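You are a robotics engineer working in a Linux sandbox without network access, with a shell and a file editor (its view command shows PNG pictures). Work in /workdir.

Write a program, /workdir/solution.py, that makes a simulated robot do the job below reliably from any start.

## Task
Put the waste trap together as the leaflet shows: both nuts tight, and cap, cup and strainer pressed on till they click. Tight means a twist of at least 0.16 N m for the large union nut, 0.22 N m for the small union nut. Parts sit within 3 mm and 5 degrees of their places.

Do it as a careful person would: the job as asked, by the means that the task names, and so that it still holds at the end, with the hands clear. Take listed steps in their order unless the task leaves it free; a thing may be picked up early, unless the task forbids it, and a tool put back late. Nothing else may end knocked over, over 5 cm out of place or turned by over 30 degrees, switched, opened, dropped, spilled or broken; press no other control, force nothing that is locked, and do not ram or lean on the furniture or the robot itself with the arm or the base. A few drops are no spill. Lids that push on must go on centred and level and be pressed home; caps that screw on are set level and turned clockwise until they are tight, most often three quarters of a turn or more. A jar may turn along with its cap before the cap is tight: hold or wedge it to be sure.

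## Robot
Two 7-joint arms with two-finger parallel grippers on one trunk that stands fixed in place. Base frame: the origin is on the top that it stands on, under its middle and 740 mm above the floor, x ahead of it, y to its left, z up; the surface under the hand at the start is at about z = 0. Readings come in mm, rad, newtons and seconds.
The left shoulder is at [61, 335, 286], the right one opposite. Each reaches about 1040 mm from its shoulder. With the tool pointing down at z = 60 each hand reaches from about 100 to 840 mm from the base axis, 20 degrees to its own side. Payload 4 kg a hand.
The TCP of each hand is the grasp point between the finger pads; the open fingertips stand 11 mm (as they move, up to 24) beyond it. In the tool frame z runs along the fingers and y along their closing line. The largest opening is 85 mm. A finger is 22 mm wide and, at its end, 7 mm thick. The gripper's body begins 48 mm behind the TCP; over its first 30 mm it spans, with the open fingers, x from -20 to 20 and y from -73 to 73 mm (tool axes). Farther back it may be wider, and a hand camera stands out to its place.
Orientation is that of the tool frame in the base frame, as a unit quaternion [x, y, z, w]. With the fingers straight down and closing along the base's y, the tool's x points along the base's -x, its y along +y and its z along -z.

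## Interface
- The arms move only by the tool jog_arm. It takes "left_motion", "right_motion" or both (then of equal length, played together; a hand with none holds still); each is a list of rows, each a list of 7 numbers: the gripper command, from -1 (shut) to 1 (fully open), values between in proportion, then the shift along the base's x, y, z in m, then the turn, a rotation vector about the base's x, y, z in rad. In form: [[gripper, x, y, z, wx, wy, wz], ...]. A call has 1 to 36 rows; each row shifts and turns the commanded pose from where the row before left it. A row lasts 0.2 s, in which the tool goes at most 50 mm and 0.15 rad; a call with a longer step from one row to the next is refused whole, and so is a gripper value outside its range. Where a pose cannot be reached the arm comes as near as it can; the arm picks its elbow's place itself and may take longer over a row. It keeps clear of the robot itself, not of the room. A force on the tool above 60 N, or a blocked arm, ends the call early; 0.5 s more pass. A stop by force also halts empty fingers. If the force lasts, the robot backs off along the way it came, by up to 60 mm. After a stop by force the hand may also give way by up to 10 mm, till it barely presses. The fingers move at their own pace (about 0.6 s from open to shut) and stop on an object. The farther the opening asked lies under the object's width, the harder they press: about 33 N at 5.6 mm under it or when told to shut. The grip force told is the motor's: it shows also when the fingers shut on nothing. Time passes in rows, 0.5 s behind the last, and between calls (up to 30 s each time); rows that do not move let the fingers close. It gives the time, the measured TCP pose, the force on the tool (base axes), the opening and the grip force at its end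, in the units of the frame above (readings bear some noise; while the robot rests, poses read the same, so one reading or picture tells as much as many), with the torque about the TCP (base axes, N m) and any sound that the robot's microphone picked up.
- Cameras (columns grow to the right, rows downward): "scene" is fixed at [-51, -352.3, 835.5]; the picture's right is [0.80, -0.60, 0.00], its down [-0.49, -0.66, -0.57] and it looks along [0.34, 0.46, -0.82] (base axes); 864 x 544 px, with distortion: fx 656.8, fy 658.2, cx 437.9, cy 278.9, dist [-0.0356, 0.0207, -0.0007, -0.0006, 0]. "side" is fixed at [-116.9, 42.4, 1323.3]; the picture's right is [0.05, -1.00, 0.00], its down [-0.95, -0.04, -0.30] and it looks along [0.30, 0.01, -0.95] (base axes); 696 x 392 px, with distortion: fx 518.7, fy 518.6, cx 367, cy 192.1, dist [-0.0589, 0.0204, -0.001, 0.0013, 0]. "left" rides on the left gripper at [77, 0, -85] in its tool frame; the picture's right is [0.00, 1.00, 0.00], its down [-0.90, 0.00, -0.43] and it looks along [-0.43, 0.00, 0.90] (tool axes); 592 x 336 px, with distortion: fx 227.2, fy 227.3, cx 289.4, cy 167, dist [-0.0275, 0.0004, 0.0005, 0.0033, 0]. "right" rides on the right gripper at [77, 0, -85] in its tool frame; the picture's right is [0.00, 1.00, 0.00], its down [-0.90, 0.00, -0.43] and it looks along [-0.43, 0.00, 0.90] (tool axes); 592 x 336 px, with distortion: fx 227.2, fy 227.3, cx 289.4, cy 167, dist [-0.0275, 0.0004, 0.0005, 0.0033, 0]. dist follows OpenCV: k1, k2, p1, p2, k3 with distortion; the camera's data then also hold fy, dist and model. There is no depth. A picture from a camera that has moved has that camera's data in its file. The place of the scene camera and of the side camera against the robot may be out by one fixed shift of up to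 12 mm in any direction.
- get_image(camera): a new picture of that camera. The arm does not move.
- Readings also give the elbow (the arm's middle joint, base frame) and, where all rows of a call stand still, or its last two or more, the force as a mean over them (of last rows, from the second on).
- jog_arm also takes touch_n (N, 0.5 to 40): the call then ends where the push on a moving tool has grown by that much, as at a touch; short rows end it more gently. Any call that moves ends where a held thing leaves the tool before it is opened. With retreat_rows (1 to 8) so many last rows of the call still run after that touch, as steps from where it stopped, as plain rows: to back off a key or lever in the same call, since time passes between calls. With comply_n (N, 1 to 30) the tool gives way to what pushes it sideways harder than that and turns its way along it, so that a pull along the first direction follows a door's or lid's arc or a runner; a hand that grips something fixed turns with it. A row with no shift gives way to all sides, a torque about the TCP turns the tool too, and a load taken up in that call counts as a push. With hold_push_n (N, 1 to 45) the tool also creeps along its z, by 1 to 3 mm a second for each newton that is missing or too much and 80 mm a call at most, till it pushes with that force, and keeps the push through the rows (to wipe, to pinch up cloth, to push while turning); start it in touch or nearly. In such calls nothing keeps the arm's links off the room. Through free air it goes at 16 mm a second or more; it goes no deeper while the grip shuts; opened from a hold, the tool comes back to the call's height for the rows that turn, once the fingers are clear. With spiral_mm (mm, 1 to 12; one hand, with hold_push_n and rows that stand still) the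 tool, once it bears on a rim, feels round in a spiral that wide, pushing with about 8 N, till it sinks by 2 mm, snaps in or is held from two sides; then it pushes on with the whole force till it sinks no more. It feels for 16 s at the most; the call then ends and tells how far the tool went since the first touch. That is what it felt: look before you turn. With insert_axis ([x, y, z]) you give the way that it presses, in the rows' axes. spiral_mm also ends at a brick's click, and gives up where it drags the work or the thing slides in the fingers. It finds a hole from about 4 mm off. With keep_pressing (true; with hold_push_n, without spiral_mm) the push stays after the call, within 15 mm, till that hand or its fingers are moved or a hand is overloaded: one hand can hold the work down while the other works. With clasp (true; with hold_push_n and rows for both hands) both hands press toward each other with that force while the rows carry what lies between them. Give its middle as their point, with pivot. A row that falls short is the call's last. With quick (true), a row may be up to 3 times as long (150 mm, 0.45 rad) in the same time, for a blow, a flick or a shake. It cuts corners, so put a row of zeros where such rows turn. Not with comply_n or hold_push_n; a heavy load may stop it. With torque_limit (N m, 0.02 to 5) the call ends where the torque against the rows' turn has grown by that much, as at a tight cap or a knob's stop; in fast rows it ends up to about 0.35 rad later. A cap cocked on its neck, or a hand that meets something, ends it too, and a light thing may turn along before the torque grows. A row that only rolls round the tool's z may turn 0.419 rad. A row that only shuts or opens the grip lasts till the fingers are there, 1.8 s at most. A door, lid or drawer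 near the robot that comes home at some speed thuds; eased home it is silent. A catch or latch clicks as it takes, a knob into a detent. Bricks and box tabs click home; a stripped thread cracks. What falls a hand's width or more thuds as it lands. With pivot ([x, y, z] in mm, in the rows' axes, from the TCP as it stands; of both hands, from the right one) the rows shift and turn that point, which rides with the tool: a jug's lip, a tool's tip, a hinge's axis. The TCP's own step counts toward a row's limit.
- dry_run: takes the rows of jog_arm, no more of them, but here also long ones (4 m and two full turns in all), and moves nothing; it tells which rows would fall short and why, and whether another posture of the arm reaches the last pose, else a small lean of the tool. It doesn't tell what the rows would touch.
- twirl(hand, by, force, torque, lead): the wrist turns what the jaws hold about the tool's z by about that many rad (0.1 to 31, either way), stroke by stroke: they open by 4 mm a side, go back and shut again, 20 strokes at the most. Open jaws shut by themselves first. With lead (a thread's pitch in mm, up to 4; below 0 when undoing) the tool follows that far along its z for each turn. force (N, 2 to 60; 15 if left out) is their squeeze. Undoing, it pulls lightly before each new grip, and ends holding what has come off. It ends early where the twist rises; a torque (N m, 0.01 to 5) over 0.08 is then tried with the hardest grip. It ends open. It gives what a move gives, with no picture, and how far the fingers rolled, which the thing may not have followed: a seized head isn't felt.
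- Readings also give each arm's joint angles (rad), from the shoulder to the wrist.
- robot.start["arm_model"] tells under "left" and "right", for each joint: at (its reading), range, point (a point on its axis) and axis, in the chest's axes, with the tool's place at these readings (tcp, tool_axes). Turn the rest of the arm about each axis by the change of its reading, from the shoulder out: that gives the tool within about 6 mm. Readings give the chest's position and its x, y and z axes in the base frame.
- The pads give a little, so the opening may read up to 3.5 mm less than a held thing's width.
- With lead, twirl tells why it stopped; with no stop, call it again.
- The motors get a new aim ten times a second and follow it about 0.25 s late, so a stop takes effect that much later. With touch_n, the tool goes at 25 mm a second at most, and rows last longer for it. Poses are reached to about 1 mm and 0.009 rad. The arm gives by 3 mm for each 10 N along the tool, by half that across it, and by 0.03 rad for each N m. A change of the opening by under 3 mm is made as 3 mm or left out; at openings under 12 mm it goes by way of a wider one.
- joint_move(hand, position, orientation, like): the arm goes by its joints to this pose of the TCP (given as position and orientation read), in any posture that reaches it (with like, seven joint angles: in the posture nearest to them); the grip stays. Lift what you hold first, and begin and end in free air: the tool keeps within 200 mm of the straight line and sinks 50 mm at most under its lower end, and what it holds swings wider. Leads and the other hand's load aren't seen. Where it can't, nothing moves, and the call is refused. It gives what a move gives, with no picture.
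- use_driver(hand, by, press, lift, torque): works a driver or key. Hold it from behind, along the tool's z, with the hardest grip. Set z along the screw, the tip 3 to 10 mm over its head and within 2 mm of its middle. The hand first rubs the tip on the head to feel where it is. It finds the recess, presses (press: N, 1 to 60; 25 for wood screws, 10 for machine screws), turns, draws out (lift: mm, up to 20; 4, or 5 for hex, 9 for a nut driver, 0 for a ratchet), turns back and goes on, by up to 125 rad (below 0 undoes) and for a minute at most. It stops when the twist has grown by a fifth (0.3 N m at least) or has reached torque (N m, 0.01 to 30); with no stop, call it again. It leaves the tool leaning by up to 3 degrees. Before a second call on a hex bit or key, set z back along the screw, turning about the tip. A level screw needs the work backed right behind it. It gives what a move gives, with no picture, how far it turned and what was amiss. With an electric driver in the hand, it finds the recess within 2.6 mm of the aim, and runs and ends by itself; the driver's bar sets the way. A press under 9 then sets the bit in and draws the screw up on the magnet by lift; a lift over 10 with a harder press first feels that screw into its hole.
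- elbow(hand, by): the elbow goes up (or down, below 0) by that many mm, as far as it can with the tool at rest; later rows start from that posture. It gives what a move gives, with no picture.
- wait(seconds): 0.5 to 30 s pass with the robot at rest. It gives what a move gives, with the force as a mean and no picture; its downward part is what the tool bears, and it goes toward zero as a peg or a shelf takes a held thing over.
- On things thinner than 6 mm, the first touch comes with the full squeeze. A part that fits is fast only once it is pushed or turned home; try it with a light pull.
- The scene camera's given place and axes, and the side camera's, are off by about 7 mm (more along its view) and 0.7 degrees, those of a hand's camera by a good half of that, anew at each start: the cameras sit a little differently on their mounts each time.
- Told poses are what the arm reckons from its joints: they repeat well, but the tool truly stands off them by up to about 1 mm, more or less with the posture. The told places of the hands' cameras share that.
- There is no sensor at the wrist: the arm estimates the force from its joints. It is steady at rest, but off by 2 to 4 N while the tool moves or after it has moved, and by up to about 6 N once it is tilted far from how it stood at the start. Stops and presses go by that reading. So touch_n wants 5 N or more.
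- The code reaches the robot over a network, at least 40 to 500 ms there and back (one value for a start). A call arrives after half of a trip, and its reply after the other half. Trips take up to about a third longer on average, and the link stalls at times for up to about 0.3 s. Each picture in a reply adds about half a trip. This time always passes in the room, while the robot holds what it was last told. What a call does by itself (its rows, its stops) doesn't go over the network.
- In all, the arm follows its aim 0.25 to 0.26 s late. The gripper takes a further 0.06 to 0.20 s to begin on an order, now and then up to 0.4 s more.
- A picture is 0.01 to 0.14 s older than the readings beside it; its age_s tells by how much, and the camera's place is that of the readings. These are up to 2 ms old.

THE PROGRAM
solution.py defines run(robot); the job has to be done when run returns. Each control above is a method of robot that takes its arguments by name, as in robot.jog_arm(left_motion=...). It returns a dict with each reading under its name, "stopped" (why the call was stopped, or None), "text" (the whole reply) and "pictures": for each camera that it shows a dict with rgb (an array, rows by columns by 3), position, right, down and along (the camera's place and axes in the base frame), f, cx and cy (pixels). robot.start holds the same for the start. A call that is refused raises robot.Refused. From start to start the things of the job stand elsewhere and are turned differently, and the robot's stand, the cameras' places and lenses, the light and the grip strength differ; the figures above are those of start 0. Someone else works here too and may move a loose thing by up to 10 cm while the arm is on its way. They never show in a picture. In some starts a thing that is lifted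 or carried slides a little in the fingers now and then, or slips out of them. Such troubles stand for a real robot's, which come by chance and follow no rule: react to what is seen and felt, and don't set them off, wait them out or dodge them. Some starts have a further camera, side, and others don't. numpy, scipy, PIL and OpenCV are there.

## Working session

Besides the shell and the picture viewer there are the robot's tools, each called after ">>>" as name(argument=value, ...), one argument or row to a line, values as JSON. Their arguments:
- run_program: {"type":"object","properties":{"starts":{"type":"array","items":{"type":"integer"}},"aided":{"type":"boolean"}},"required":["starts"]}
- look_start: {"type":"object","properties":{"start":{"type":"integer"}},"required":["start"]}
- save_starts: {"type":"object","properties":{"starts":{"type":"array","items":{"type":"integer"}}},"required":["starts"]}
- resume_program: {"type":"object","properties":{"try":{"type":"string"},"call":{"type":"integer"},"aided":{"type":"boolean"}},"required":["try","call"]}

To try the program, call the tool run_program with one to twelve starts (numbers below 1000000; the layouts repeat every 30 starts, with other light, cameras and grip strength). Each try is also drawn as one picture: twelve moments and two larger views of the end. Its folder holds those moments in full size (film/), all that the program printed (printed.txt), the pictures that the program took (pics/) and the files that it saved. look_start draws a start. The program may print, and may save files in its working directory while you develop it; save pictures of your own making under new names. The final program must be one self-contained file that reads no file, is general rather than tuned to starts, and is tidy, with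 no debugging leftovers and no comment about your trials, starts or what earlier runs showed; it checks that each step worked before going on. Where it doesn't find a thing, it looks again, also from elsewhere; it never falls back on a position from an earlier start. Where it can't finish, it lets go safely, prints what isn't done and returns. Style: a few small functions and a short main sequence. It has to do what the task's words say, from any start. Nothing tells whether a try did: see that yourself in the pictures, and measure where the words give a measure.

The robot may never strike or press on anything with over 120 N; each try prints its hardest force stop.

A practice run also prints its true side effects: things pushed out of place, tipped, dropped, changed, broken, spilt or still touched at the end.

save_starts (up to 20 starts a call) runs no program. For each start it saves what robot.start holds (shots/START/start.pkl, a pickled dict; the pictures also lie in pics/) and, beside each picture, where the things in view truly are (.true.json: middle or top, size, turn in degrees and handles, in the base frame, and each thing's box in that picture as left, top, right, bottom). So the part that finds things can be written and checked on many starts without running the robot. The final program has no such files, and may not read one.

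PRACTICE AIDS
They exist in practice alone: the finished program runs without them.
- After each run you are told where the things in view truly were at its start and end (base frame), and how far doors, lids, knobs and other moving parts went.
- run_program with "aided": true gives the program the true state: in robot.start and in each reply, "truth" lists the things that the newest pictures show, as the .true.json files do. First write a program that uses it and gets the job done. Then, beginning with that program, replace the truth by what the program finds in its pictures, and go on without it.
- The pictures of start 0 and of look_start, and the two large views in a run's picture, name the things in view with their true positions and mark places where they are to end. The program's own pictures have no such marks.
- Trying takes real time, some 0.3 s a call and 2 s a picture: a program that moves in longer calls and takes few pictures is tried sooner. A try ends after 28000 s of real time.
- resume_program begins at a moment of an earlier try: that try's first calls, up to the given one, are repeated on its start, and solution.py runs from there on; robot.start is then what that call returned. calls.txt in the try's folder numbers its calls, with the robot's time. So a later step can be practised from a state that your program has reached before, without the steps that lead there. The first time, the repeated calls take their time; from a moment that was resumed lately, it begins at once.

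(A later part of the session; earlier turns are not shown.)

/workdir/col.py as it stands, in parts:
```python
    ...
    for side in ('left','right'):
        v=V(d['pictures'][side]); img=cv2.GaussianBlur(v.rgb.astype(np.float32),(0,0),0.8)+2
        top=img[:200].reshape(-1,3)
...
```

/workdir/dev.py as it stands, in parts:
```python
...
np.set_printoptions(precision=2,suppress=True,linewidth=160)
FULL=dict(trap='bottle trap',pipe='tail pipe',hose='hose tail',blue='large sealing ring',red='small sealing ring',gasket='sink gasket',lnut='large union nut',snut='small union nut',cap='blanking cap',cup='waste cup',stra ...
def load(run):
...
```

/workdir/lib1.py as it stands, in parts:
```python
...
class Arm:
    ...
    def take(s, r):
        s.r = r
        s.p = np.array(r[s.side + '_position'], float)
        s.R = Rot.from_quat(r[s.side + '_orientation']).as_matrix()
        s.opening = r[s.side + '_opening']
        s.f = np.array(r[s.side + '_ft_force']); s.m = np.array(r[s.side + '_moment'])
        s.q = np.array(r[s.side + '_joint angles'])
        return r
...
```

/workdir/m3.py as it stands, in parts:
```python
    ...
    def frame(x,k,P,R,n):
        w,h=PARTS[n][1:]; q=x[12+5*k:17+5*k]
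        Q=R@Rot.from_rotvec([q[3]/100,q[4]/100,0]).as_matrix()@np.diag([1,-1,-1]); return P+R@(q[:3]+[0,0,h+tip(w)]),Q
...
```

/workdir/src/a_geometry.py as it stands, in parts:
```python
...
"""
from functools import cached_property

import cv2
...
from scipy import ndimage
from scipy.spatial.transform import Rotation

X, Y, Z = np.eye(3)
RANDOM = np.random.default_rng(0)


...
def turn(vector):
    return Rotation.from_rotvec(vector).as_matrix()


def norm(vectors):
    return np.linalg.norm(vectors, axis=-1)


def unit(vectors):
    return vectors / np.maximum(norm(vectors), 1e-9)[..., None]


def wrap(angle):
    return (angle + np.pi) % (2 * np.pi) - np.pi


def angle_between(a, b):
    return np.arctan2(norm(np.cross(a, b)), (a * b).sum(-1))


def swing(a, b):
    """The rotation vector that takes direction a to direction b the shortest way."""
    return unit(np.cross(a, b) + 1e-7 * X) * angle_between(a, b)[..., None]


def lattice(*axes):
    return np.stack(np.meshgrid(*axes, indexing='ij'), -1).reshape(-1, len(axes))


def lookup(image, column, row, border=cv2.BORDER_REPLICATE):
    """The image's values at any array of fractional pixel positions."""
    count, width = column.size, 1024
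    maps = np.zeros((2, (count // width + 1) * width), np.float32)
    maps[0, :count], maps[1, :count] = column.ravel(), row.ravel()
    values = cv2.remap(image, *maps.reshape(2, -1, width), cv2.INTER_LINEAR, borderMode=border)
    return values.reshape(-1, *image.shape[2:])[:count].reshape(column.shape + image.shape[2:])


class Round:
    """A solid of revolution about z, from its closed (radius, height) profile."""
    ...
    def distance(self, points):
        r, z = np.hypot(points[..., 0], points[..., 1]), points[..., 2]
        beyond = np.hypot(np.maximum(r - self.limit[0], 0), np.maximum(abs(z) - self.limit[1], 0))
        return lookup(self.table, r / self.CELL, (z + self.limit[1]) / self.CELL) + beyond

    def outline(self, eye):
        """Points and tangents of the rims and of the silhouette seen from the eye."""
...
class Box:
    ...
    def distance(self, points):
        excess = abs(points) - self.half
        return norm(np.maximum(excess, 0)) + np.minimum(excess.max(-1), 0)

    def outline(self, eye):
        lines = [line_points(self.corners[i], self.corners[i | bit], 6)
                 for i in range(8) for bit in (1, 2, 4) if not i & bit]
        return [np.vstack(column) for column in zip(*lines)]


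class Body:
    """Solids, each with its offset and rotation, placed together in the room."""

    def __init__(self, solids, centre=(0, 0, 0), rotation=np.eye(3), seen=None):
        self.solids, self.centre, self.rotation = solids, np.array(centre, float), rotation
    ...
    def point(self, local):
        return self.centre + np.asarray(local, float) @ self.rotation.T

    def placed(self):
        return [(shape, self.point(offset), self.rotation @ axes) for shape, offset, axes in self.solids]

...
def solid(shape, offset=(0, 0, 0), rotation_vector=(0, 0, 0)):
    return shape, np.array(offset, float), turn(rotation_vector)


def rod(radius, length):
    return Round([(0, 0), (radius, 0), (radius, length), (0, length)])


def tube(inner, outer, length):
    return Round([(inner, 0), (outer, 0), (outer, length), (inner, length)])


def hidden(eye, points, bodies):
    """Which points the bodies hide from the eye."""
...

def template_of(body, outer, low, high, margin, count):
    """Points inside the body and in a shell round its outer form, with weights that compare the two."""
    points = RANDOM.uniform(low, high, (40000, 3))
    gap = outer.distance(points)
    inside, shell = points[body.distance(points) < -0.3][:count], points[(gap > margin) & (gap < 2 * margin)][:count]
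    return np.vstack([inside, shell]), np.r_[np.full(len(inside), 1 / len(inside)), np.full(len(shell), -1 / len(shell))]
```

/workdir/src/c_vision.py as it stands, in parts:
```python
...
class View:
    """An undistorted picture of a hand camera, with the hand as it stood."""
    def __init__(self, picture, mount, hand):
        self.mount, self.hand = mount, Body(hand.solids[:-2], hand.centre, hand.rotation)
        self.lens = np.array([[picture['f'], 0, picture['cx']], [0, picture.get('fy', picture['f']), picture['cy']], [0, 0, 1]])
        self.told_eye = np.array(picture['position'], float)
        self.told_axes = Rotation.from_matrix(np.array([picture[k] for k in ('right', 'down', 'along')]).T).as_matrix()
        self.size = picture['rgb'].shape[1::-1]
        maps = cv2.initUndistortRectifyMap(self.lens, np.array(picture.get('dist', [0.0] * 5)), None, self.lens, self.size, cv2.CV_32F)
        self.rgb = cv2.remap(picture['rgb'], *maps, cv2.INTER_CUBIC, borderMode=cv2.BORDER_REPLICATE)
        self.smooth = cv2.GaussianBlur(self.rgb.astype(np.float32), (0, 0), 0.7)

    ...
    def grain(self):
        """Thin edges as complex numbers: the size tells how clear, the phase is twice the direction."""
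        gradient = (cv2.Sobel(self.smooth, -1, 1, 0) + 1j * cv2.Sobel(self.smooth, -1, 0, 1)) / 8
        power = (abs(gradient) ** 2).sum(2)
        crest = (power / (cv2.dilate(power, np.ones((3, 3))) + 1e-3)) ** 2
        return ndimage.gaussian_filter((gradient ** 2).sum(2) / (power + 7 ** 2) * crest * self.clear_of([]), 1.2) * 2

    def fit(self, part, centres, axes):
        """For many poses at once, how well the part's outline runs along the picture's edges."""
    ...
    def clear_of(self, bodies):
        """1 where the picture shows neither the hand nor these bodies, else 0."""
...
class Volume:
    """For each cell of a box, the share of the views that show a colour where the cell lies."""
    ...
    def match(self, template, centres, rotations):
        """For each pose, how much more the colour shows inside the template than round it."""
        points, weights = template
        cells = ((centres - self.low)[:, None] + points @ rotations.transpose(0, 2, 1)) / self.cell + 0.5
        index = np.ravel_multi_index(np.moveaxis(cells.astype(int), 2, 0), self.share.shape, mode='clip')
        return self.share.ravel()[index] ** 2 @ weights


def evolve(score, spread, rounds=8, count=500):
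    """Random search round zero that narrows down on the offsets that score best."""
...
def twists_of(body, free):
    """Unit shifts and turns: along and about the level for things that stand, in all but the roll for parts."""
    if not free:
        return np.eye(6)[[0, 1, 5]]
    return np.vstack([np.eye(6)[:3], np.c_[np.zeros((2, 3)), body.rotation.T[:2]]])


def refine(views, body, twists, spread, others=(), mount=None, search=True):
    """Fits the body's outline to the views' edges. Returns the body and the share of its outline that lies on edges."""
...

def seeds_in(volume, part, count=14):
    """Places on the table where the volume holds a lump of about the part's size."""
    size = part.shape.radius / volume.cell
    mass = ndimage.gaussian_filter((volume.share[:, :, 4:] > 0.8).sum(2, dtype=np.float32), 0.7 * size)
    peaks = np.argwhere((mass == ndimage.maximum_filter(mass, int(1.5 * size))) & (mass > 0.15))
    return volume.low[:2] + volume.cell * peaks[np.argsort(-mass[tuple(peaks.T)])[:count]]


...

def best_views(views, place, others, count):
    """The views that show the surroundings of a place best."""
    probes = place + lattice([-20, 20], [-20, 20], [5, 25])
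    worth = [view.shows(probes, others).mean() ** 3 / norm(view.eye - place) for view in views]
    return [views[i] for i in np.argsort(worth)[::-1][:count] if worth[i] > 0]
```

View /workdir/v/a.png

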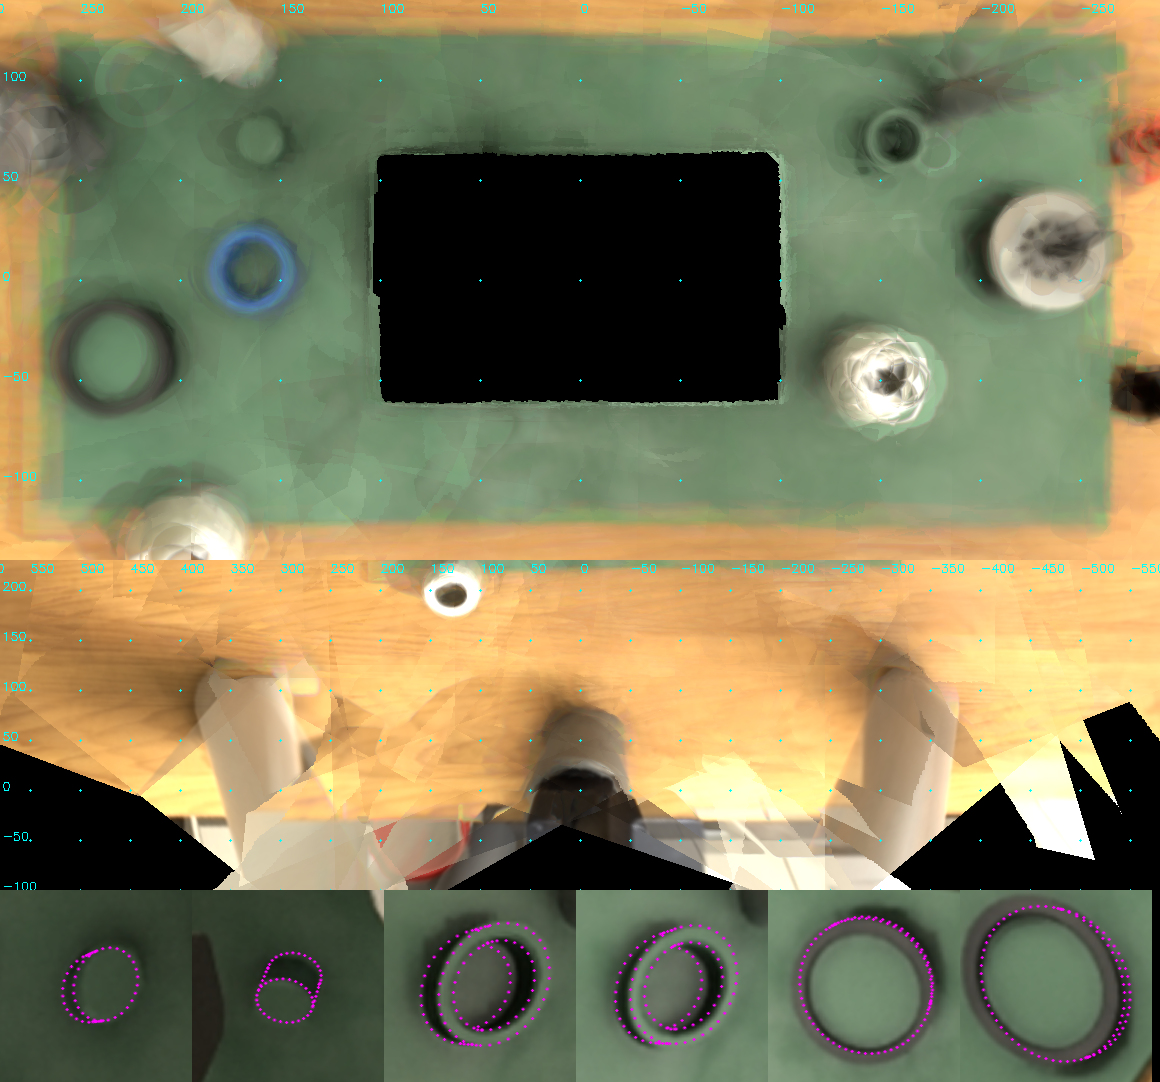

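```bash
cd /workdir; python - <<'E'
import re
p='src/a_geometry.py'; s=open(p).read()
s=s.replace("from functools import cached_property\n","from functools import cached_property, lru_cache\n")
s=s.replace("X, Y, Z = np.eye(3)\n","X, Y, Z = np.eye(3)\nDOWN = np.diag([-1.0, 1.0, -1.0])\n")
s=s.replace('''        return [np.vstack(column) for column in zip(*lines)]
''','''        return [np.vstack(column) for column in zip(*lines)]

    def surface(self):
        spacing = np.clip(self.half.min(), 6, 16)
        points = lattice(*[np.linspace(-half, half, int(2 * half / spacing) + 2) for half in self.half])
        return points[self.distance(points) > -0.01]
''')
s=s.replace('''def template_of(''','''def gaps(points, bodies):
    """For each solid of the bodies, how near the points come to it, up to 40 mm."""
    return np.array([shape.distance((points[norm(points - centre) < shape.reach + 40] - centre) @ axes).min(initial=40)
                     for body in bodies for shape, centre, axes in body.placed()])


def template_of(''')
open(p,'w').write(s)
E
cat > src/b_things.py <<'E'


# ---------------------------------------------------------------- the things of the job

LEVELS = np.array([0, 8, 16])  # the table, the board, and the trap's plate or the gasket's pedestal
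LEAN = np.radians(63)
FURNITURE = Body([solid(Box(2000, 3000, 100), (0, 0, -50)), solid(Box(220, 110, 900), (-20, 0, 450)),
                  solid(Box(120, 120, 360), (60, 335, 180)), solid(Box(120, 120, 360), (60, -335, 180))])
BOARD = Body([solid(Box(260, 560, 8), (0, 0, 4)), solid(rod(27, 8), (-40, 235, 12)),
              solid(rod(11, 16), (70, 160, 16)), solid(tube(11, 14, 12), (70, -160, 14))], seen=1)
LEAFLET = Body([solid(Box(297, 420, 4), (69, 0, 133), -LEAN * Y),
                solid(Box(180, 420, 8), (96, 0, 0))], seen=1)
TRAP = Body([
    solid(tube(16.3, 21, 25), (0, 0, 100.5)),
    solid(tube(10.7, 15.7, 25), (100, 0, 100.5)),
    solid(rod(16.1, 36), (0, 44, 71), np.pi / 2 * X),
    solid(Box(200, 120, 8), (45, 0, 12)),
    solid(Round([(0, 0), (32, 0), (32, 68), (25.8, 74), (20, 72), (0, 72)]), (0, 0, 52)),
    solid(rod(12.5, 84), (70, 0, 60), np.pi / 2 * Y),
    solid(rod(15, 34), (100, 0, 71))], seen=5)


def fingertip(opening):
    """How far the fingertips stand beyond the TCP."""
    return np.sqrt(57.15 ** 2 - (opening / 2 - 5.3) ** 2) - 32.4


def gripper(opening):
    """The solids of the hand in its tool frame: two pads, the links behind them and the body."""
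    def link(a, b, width, thickness):
        (y, z), (dy, dz) = np.add(a, b) / 2, np.subtract(b, a)
        return [solid(Box(width, thickness, np.hypot(dy, dz)), (0, side * y, z), -side * np.arctan2(dy, dz) * X)
                for side in (1, -1)]

    face, tip = opening / 2, fingertip(opening)
    knuckle = np.array([face + 7.5, tip - 44.5])
    crank = np.arctan2(knuckle[1] + 77.5, knuckle[0] - 13.2) - 0.99
    driver = (30.6 + 31.7 * np.cos(crank), -83.5 + 31.7 * np.sin(crank))
    return (link((face + 3.6, tip - 37.5), (face + 3.6, tip), 22, 7.2)
            + link((face + 11, tip - 46), (face + 9, tip - 18), 24, 12)
            + link((13.2, -77.5), knuckle + unit(knuckle - [13.2, -77.5]) * 5, 39, 12)
            + link(knuckle, knuckle + [22, -8], 28, 14)
            + link(driver, knuckle + [18, -6.5], 28, 12)
            + link((30.6, -83.5), driver, 28, 14)
            + [solid(Box(44, 60, 40), (0, 0, -83)), solid(Box(90, 84, 100), (-10, 0, -133))])


CAMERA = np.array([77, 0, -85])
CAMERA_AND_WRIST = [solid(Box(36, 28, 31), (80, 0, -104)), solid(Box(60, 94, 30), (55, 0, -153)),
                    solid(Box(96, 96, 180), (0, 0, -270))]


@lru_cache
def hand_points(opening):
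    """Points all over the hand, in its tool frame."""
    return np.vstack([shape.surface() @ axes.T + offset for shape, offset, axes in gripper(opening) + CAMERA_AND_WRIST])


class Part:
    """A round part.

    seat: where its centre ends, along the trap and above the table.
    grips: (height above its lower end, width, how far past that the fingertips go, how far off its axis).
    travel: how far it goes from where it rests, when set on loosely, to its seat.
    push: the opening at which the fingertips bear on it, and the height at which they do.
    """

    def __init__(self, name, profile, seat, grips, push=None, travel=0, colour='neutral'):
        self.name, self.colour, self.grips, self.push, self.travel = name, colour, grips, push, travel
        self.seat = np.array([seat[0], 0, seat[1]])
        self.shape = Round(profile)
        self.model = Body([solid(self.shape)])
        outer = cv2.convexHull(np.float32(profile + [(0, z) for _, z in profile]))[:, 0]
        extent = np.full(3, self.shape.reach + 8)
        self.template = template_of(self.model, Round(outer), -extent, extent, 4, 80)
        self.looks = np.array([self.look(slant) for slant in np.linspace(0.02, np.pi - 0.02, 25)], np.float32)
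        self.reversible = len(profile) == 4

    def look(self, slant):
        """Points and tangents of the outline that shows from that angle to the axis."""
        eye = 250 * np.array([np.sin(slant), 0, np.cos(slant)])
        points, tangents = self.model.outline(eye)
        length = np.cumsum(norm(np.cross(tangents, unit(eye))) * ~hidden(eye, points, [self.model]))
        chosen = np.searchsorted(length, (np.arange(60) + 0.5) / 60 * length[-1])
        return np.vstack([points[chosen], points[chosen] + 0.5 * tangents[chosen]])

    def at(self, centre, axis=Z):
        return self.model.at(centre, turn(swing(Z, axis)))

    def depth(self, axes):
        """How far the lowest point lies under the centre."""
        upright = np.asarray(axes)[..., 2:]
        radii, heights = self.shape.profile.T
        return (radii * np.sqrt(np.maximum(1 - upright ** 2, 0)) - heights * upright).max(-1)

    def settled(self, body):
        """The measured pose, set exactly on end where the part stands level on a known surface."""
        axis = -body.axis if self.reversible and body.axis[2] < 0 else body.axis
        misses = LEVELS + self.shape.half - body.centre[2]
        if abs(axis[2]) > 0.993 and abs(misses).min() < 3:
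            return self.at(body.centre + misses[abs(misses).argmin()] * Z, np.sign(axis[2]) * Z)
        return self.at(body.centre, axis)


HOSE = Part('hose tail', [(6, 0), (10.5, 0), (10.5, 56), (9, 57), (9, 78), (6, 78)],
            (100, 127), [(45, 21, 14, 0)], (0, 78))
PIPE = Part('tail pipe', [(14, 0), (16, 0), (16, 85), (14, 85)],
            (0, 130.5), [(50, 32, 14, 0)], (23, 85))
RED = Part('small sealing ring', [(11, 0), (15, 0), (15, 9), (11, 9)],
           (100, 117.5), [(4.5, 30, 3, 0)], (24, 9), colour='red')
BLUE = Part('large sealing ring', [(16.5, 0), (20.5, 0), (20.5, 9), (16.5, 9)],
            (0, 117.5), [(4.5, 41, 3, 0)], (35, 9), colour='blue')
LARGE_NUT = Part('large union nut', [(21.5, 0), (25.7, 0), (25.7, 27), (16.7, 27), (16.7, 23), (21.5, 23)],
                 (0, 113), [(19, 52.8, 9, 0)], travel=5.5)
SMALL_NUT = Part('small union nut', [(16, 0), (20.3, 0), (20.3, 27), (11.2, 27), (11.2, 23), (16, 23)],
                 (100, 112), [(19, 41.6, 9, 0)], travel=6.5)
CAP = Part('blanking cap', [(9.4, 0), (13, 0), (13, 18), (0, 18), (0, 15), (9.4, 15)],
           (100, 160), [(12, 26, 6, 0)], (0, 18), travel=1)
CUP = Part('waste cup', [(16.3, 0), (19.6, 0), (19.6, 18), (29, 28), (29, 45), (22, 45), (22, 48), (20, 48), (20, 28),
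                         (14, 22), (14, 18), (16.3, 18)],
           (0, 179), [(38, 58, 7, 0)], (47, 45), travel=1.4)
GASKET = Part('sink gasket', [(22.5, 0), (29, 0), (29, 5), (22.5, 5)],
              (0, 202.5), [(2.5, 9.4, 0.5, 24.3)], (47, 5))
STRAINER = Part('sink strainer', [(17, 0), (18.5, 0), (18.5, 16), (30, 16), (30, 18), (4, 18), (4, 22), (7.4, 22), (7.4, 38),
                                  (0, 38), (0, 16), (17, 16)],
                (0, 209), [(29, 14.8, 9, 0)], (0, 38), travel=1)
PARTS = HOSE, PIPE, RED, BLUE, LARGE_NUT, SMALL_NUT, CAP, CUP, GASKET, STRAINER
NUTS, RINGS, CLICKING = (LARGE_NUT, SMALL_NUT), (RED, BLUE), (CAP, CUP, STRAINER)
E
python - <<'E'
p='/workdir/src/c_vision.py'; s=open(p).read()
s=s.replace("self.mount, self.hand = mount, Body(hand.solids[:-2], hand.centre, hand.rotation)","self.mount, self.hand = mount, hand")
s=s.replace("return ndimage.gaussian_filter((gradient ** 2).sum(2) / (power + 7 ** 2) * crest * self.clear_of([]), 1.2) * 2",
 "edges = (gradient ** 2).sum(2) / (power + 7 ** 2) * crest * self.clear_of([])\n        return 2 * ndimage.gaussian_filter(edges, 1.2).astype(np.complex64)")
i=s.index("def seeds_in"); j=s.index("def best_views")
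s=s[:i]+'''def peaks_of(volume, plan, spacing, least, count):
    peaks = np.argwhere((plan == ndimage.maximum_filter(plan, int(spacing))) & (plan > least))
    return volume.low[:2] + volume.cell * peaks[np.argsort(-plan[tuple(peaks.T)])[:count]]


def seeds_in(volume, part):
    """Places where the volume holds a lump of about the part's size, or the form of the standing part."""
    size = part.shape.radius / volume.cell
    mass = ndimage.gaussian_filter((volume.share[:, :, 4:] > 0.8).sum(2, dtype=np.float32), 0.7 * size)
    cells, form = np.argwhere(mass > 0.03), 0 * mass
    for some in np.array_split(cells, 20):
        places = np.c_[volume.low[:2] + volume.cell * some, np.full(len(some), part.shape.half)]
        form[tuple(some.T)] = np.max([volume.match(part.template, places + level * Z, np.eye(3)[None]) for level in LEVELS], 0)
    return np.vstack([peaks_of(volume, form, size, 0.25, 3), peaks_of(volume, mass, 1.5 * size, 0.15, 12)])


def guesses_at(seed, part, views, volume, levels):
    """Poses of the part near a place, with its lowest point at about those levels, that suit the views, as (score, body)."""
    def poses(values):
        axes = unit(values[:, 3:])
        return values[:, :3] + part.depth(axes)[:, None] * Z, axes

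    def score(values):
        centres, axes = poses(values)
        aloft = abs(values[:, 2] - np.clip(values[:, 2], min(levels) - 1, max(levels) + 1))
        edges = np.mean([view.fit(part, centres, axes) for view in views], 0)
        return edges + 0.5 * volume.match(part.template, centres, turn(swing(Z, axes))) - 0.03 * aloft

    trials = np.c_[seed + RANDOM.normal(0, 2 + 0.15 * part.shape.reach, (2400, 2)),
                   RANDOM.choice(levels, 2400), unit(RANDOM.normal(size=(2400, 3)))]
    trials[:400, 3:] = Z + RANDOM.normal(0, 0.15, (400, 3))
    trials, found = trials[np.argsort(-score(trials))], []
    for _ in range(3):
        best = trials[0] + evolve(lambda steps, _: score(trials[0] + steps), [4, 4, 3, 0.2, 0.2, 0.2], 7, 150)
        trials = trials[trials[:, 3:] @ unit(best[3:]) < 0.85]
        centres, axes = poses(best[None])
        found.append((score(best[None])[0], part.at(centres[0], axes[0])))
    return found


'''+s[j:]
s+='''

def refine_part(views, body, others, spread=(2, 2, 2, 0.12, 0.12)):
    return refine(views, body, twists_of(body, True), spread, others)


def candidates_for(part, views, volume, others):
    """The likeliest poses of a part on the table, as (score, part, body)."""
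    guesses = []
    for seed in seeds_in(volume, part):
        near = best_views(views, np.r_[seed, 15], others, 6)
        if len(near) > 1:
            guesses += [(*guess, near) for guess in guesses_at(seed, part, near, volume, [*LEVELS, 8])]
    for score, guess, near in sorted(guesses, key=lambda each: -each[0])[:4]:
        for axis in (guess.axis, -guess.axis)[:2 - part.reversible]:
            body, quality = refine_part(near, part.at(guess.centre, axis), others)
            yield 0.5 * score + quality, part, body


def find_parts(views, parts, low, high, known, others):
    """The poses of those parts that show in a box, where no two may be the same thing."""
    volumes = {colour: Volume(views, colour, low, high, 2.5, known if colour == 'neutral' else ())
               for colour in {part.colour for part in parts}}
    candidates = [each for part in parts for each in candidates_for(part, views, volumes[part.colour], others)]
    found = {}
    for score, part, body in sorted(candidates, key=lambda each: -each[0]):
        inside = body.point(part.template[0][part.template[1] > 0])
        free = all(other.distance(inside).min() > -1 and norm(other.centre - body.centre) > 12 for other in found.values())
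        if score > 0.62 and free and part not in found:
            found[part] = part.settled(body)
    return found
'''
open(p,'w').write(s)
E
cat > src/d_arm.py <<'E'


# ---------------------------------------------------------------- moving

class Mishap(Exception):
    """A step went wrong in a way that a fresh look and another try may mend."""


def turns_between(first, second):
    return Rotation.from_matrix(second @ np.swapaxes(first, -1, -2)).as_rotvec()


def upright_tool(headings):
    return turn(np.multiply.outer(headings, Z)) @ DOWN


class Arm:
    """One arm. A posture is its bearing, lean, elbow bend and three wrist angles, with the elbow straight up."""
    UPPER, FORE, HAND = 420.8, 314.4, 309.4
    LOW, HIGH = np.array([[-2.4, -1.0, 0.25, -2.3, 0.3, -2.6], [2.4, 1.9, 2.5, 2.3, 1.95, 2.6]])
    FLIP = np.diag([-1.0, -1.0, 1.0])

    def __init__(self, robot, side, sign):
        self.robot, self.side, self.sign = robot, side, sign
        self.shoulder = np.array([60, 335 * sign, 286])
        self.mount = np.zeros(6)  # how the camera sits off its told place and axes
        self.held = None  # the held body, in the tool frame
        self.sounds = []
        self.note(robot.start)
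        self.asked = self.opening

    def note(self, reply):
        self.position, self.force, self.joints = (
            np.array(reply[f'{self.side}_{key}'], float) for key in ('position', 'ft_force', 'joint angles'))
        self.rotation = Rotation.from_quat(reply[f'{self.side}_orientation']).as_matrix()
        self.opening, self.squeeze = reply[f'{self.side}_opening'], reply[f'{self.side}_gripper_force']
        if reply.get('heard'):
            self.sounds.append(str(reply['heard']))
        return reply

    def load(self):
        """The held body in the room."""
        return self.held.at(self.position + self.rotation @ self.held.centre, self.rotation @ self.held.rotation)

    def postures(self, positions, rotations):
        wrists = positions - self.HAND * rotations[..., 2] - self.shoulder
        cosines = (norm(wrists) ** 2 - self.UPPER ** 2 - self.FORE ** 2) / (2 * self.UPPER * self.FORE)
        bends = np.clip(np.arccos(np.clip(cosines, -1, 1)), self.LOW[2] - 0.02, self.HIGH[2] + 0.02)
        bearings = np.arctan2(wrists[:, 1], wrists[:, 0])
        leans = angle_between(wrists, Z) - np.arctan2(self.FORE * np.sin(bends), self.UPPER + self.FORE * np.cos(bends))
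        forearms = Rotation.from_euler('ZY', np.c_[bearings, leans + bends])
        return np.c_[bearings, leans, bends, (forearms.inv() * Rotation.from_matrix(rotations @ self.FLIP)).as_euler('ZYZ')]

    def poses(self, postures):
        uppers = Rotation.from_euler('ZY', postures[:, :2])
        forearms = uppers * Rotation.from_rotvec(postures[:, 2:3] * Y)
        rotations = (forearms * Rotation.from_euler('ZYZ', postures[:, 3:])).as_matrix() @ self.FLIP
        return self.shoulder + uppers.apply(self.UPPER * Z) + forearms.apply(self.FORE * Z) + self.HAND * rotations[..., 2], rotations

    def strain(self, positions, rotations):
        """A cost for each pose that grows near the joints' limits and is infinite beyond them."""
        postures = self.postures(positions, rotations)
        room = np.minimum(postures - self.LOW, self.HIGH - postures)
        return np.where(room.min(1) > 0, 0.6 * np.exp(-abs(room) / 0.25).sum(1), np.inf)

    def jog(self, shifts, turns, **options):
        """Plays the rows and tells whether a touch ended them."""
        rows = np.c_[np.full(len(shifts), np.clip(self.asked / 42.5 - 1, -1, 1)), np.divide(shifts, 1000), turns].tolist()
        for first in range(0, len(rows), 36):
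            stopped = self.note(self.robot.jog_arm(**{f'{self.side}_motion': rows[first:first + 36]}, **options))['stopped']
            if stopped and 'left the tool' in stopped:
                self.held = None
                raise Mishap('the part slipped out of the fingers')
            if stopped and not options:
                raise Mishap(f'the {self.side} arm was stopped: {stopped}')
            if stopped:
                return True
        return False

    def shift(self, shift, turning=(0, 0, 0), step=20, **options):
        count = int(max(norm(shift) / step, norm(turning) / 0.12)) + 1
        return self.jog([np.divide(shift, count)] * count, [np.divide(turning, count)] * count, **options)

    def settle(self, position, rotation):
        """Goes straight to a pose nearby and makes good what it falls short by."""
        for _ in range(3):
            turning = turns_between(self.rotation, rotation)
            if norm(position - self.position) > 0.5 or norm(turning) > 0.008:
                self.shift(position - self.position, turning)
        if norm(position - self.position) > 3:
            raise Mishap(f'the {self.side} arm fell short of its goal')

    def grip(self, opening):
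        self.asked = opening
        self.shift(0 * Z)

    def route(self, position, rotation, height):
        """Poses that go straight up to a height, across by the joints, and straight down."""
        def riser(foot, turned):
            return self.postures(np.linspace(foot, [*foot[:2], height], 12), np.tile(turned, (12, 1, 1)))

        up, down = riser(self.position, self.rotation), riser(position, rotation)[::-1]
        up[:, 5] = self.sign * self.joints[6] + wrap(up[:, 5] - self.sign * self.joints[6])
        return self.poses(np.vstack([up, np.linspace(up[-1], down[0], 30), down]))

    def travel(self, position, rotation, bodies, opening=None):
        """Goes to a pose over the bodies, as low as clears them well."""
        self.asked = self.asked if opening is None else opening
        points = hand_points(round(max(self.opening, self.asked)))
        if self.held is not None:
            points = np.vstack([points, self.held.outline(CAMERA)[0]])
        for height in max(self.position[2], position[2]) + np.arange(0, 330, 30):
            positions, rotations = self.route(position, rotation, height)
            if all(gaps(p + points @ r.T, bodies).min() > 18 for p, r in zip(positions[12:-12], rotations[12:-12])):
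                return self.follow(np.vstack([self.position, positions]), np.vstack([[self.rotation], rotations]))
        raise Mishap(f'the {self.side} arm finds no clear way')

    def follow(self, positions, rotations):
        """Follows closely spaced poses, easing in and out."""
        efforts = np.maximum(norm(np.diff(positions, axis=0)) / 40, norm(turns_between(rotations[:-1], rotations[1:])) / 0.14)
        times = np.r_[0, np.cumsum(efforts + 1e-6)]
        paces = np.r_[0, 0.4, np.ones(int(times[-1])), 0.6, 0.2]
        moments = np.minimum(np.cumsum(paces) / paces.sum(), 1) * times[-1]
        places = np.transpose([np.interp(moments, times, column) for column in positions.T])
        turned = Slerp(times, Rotation.from_matrix(rotations))(moments).as_matrix()
        self.jog(np.diff(places, axis=0), turns_between(turned[:-1], turned[1:]))

    def unfold(self, position, rotation):
        """Goes by the joints into the posture with the elbow straight up."""
        angles = self.postures(position[None], rotation[None])[0] * [-self.sign, 1, 1, self.sign, 1, self.sign]
        self.note(self.robot.joint_move(hand=self.side, position=position.tolist(), like=np.insert(angles, 2, 0).tolist(),
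                                        orientation=Rotation.from_matrix(rotation).as_quat().tolist()))

    def look(self):
        picture = self.note(self.robot.get_image(camera=self.side))['pictures'][self.side]
        return View(picture, self.mount, Body(gripper(self.opening), self.position, self.rotation))
E
sed -i 's/from scipy.spatial.transform import Rotation$/from scipy.spatial.transform import Rotation, Slerp/' src/a_geometry.py
grep -n "heard\|left the tool" -r runs/*/printed.txt | cut -c1-330 | head -12; python - <<'E'
import pickle
o=pickle.load(open('/workdir/shots/0/start.pkl','rb')); print({k:(v if k not in('pictures','arm_model','text') else '...') for k,v in o.items()})
E
```

```text
runs/006_start0/printed.txt:36:strainer up 217.5 [ 318.1 -173.1  211.8] f [-0.3  0.6  0.3] m [ 0.05 -0.14  0.05] w 0.0 27.0 ['stops so far: 2', 'stopped in row 5 (right hand): the held thing left the tool; the commanded pose is now the measured one']
runs/017_start30/printed.txt:12:twirl 303.3 [168.3 -87.9 267.1] f [-0.1 -1.2 -0.7] m [ 0.3  -0.08 -0.02] w 0.0 31.9 ['heard: thud', 'fingers rolled: 0.0', 'strokes: 0', 'stopped: the grip shut on nothing']
{'stopped': None, 'text': '...', 'time_s': 0.0, 'left_position': [446.8, 109.3, 323.6], 'left_orientation': [-0.001, 1.0, 0.0, 0.0], 'left_ft_force': [0.0, 0.0, 0.0], 'left_moment': [0.0, 0.0, 0.0], 'left_opening': 85.0, 'left_gripper_force': 0.0, 'left_joint angles': [0.232, 0.36, -0.419, 1.396, 0.145, 1.415, 2.492], 'left_elbow': [203.1, 302.0, 680.9], 'right_position': [422.1, -183.3, 378.4], 'right_orientation': [0.0, 1.0, 0.0, 0.0], 'right_ft_force': [0.0, 0.0, 0.0], 'right_moment': [0.0, 0.0, 0.0], 'right_opening': 85.0, 'right_gripper_force': 0.1, 'right_joint angles': [-0.307, 0.3, -0.955, 1.403, 0.243, 1.56, 2.513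], 'right_elbow': [172.1, -374.0, 688.9], 'chest position': [-0.1, -0.0, 286.0], 'chest axes': [[1.0, 0.0004, 0.0], [-0.0004, 1.0, 0.0], [0.0, 0.0, 1.0]], 'pictures': '...', 'arm_model': '...'}
```

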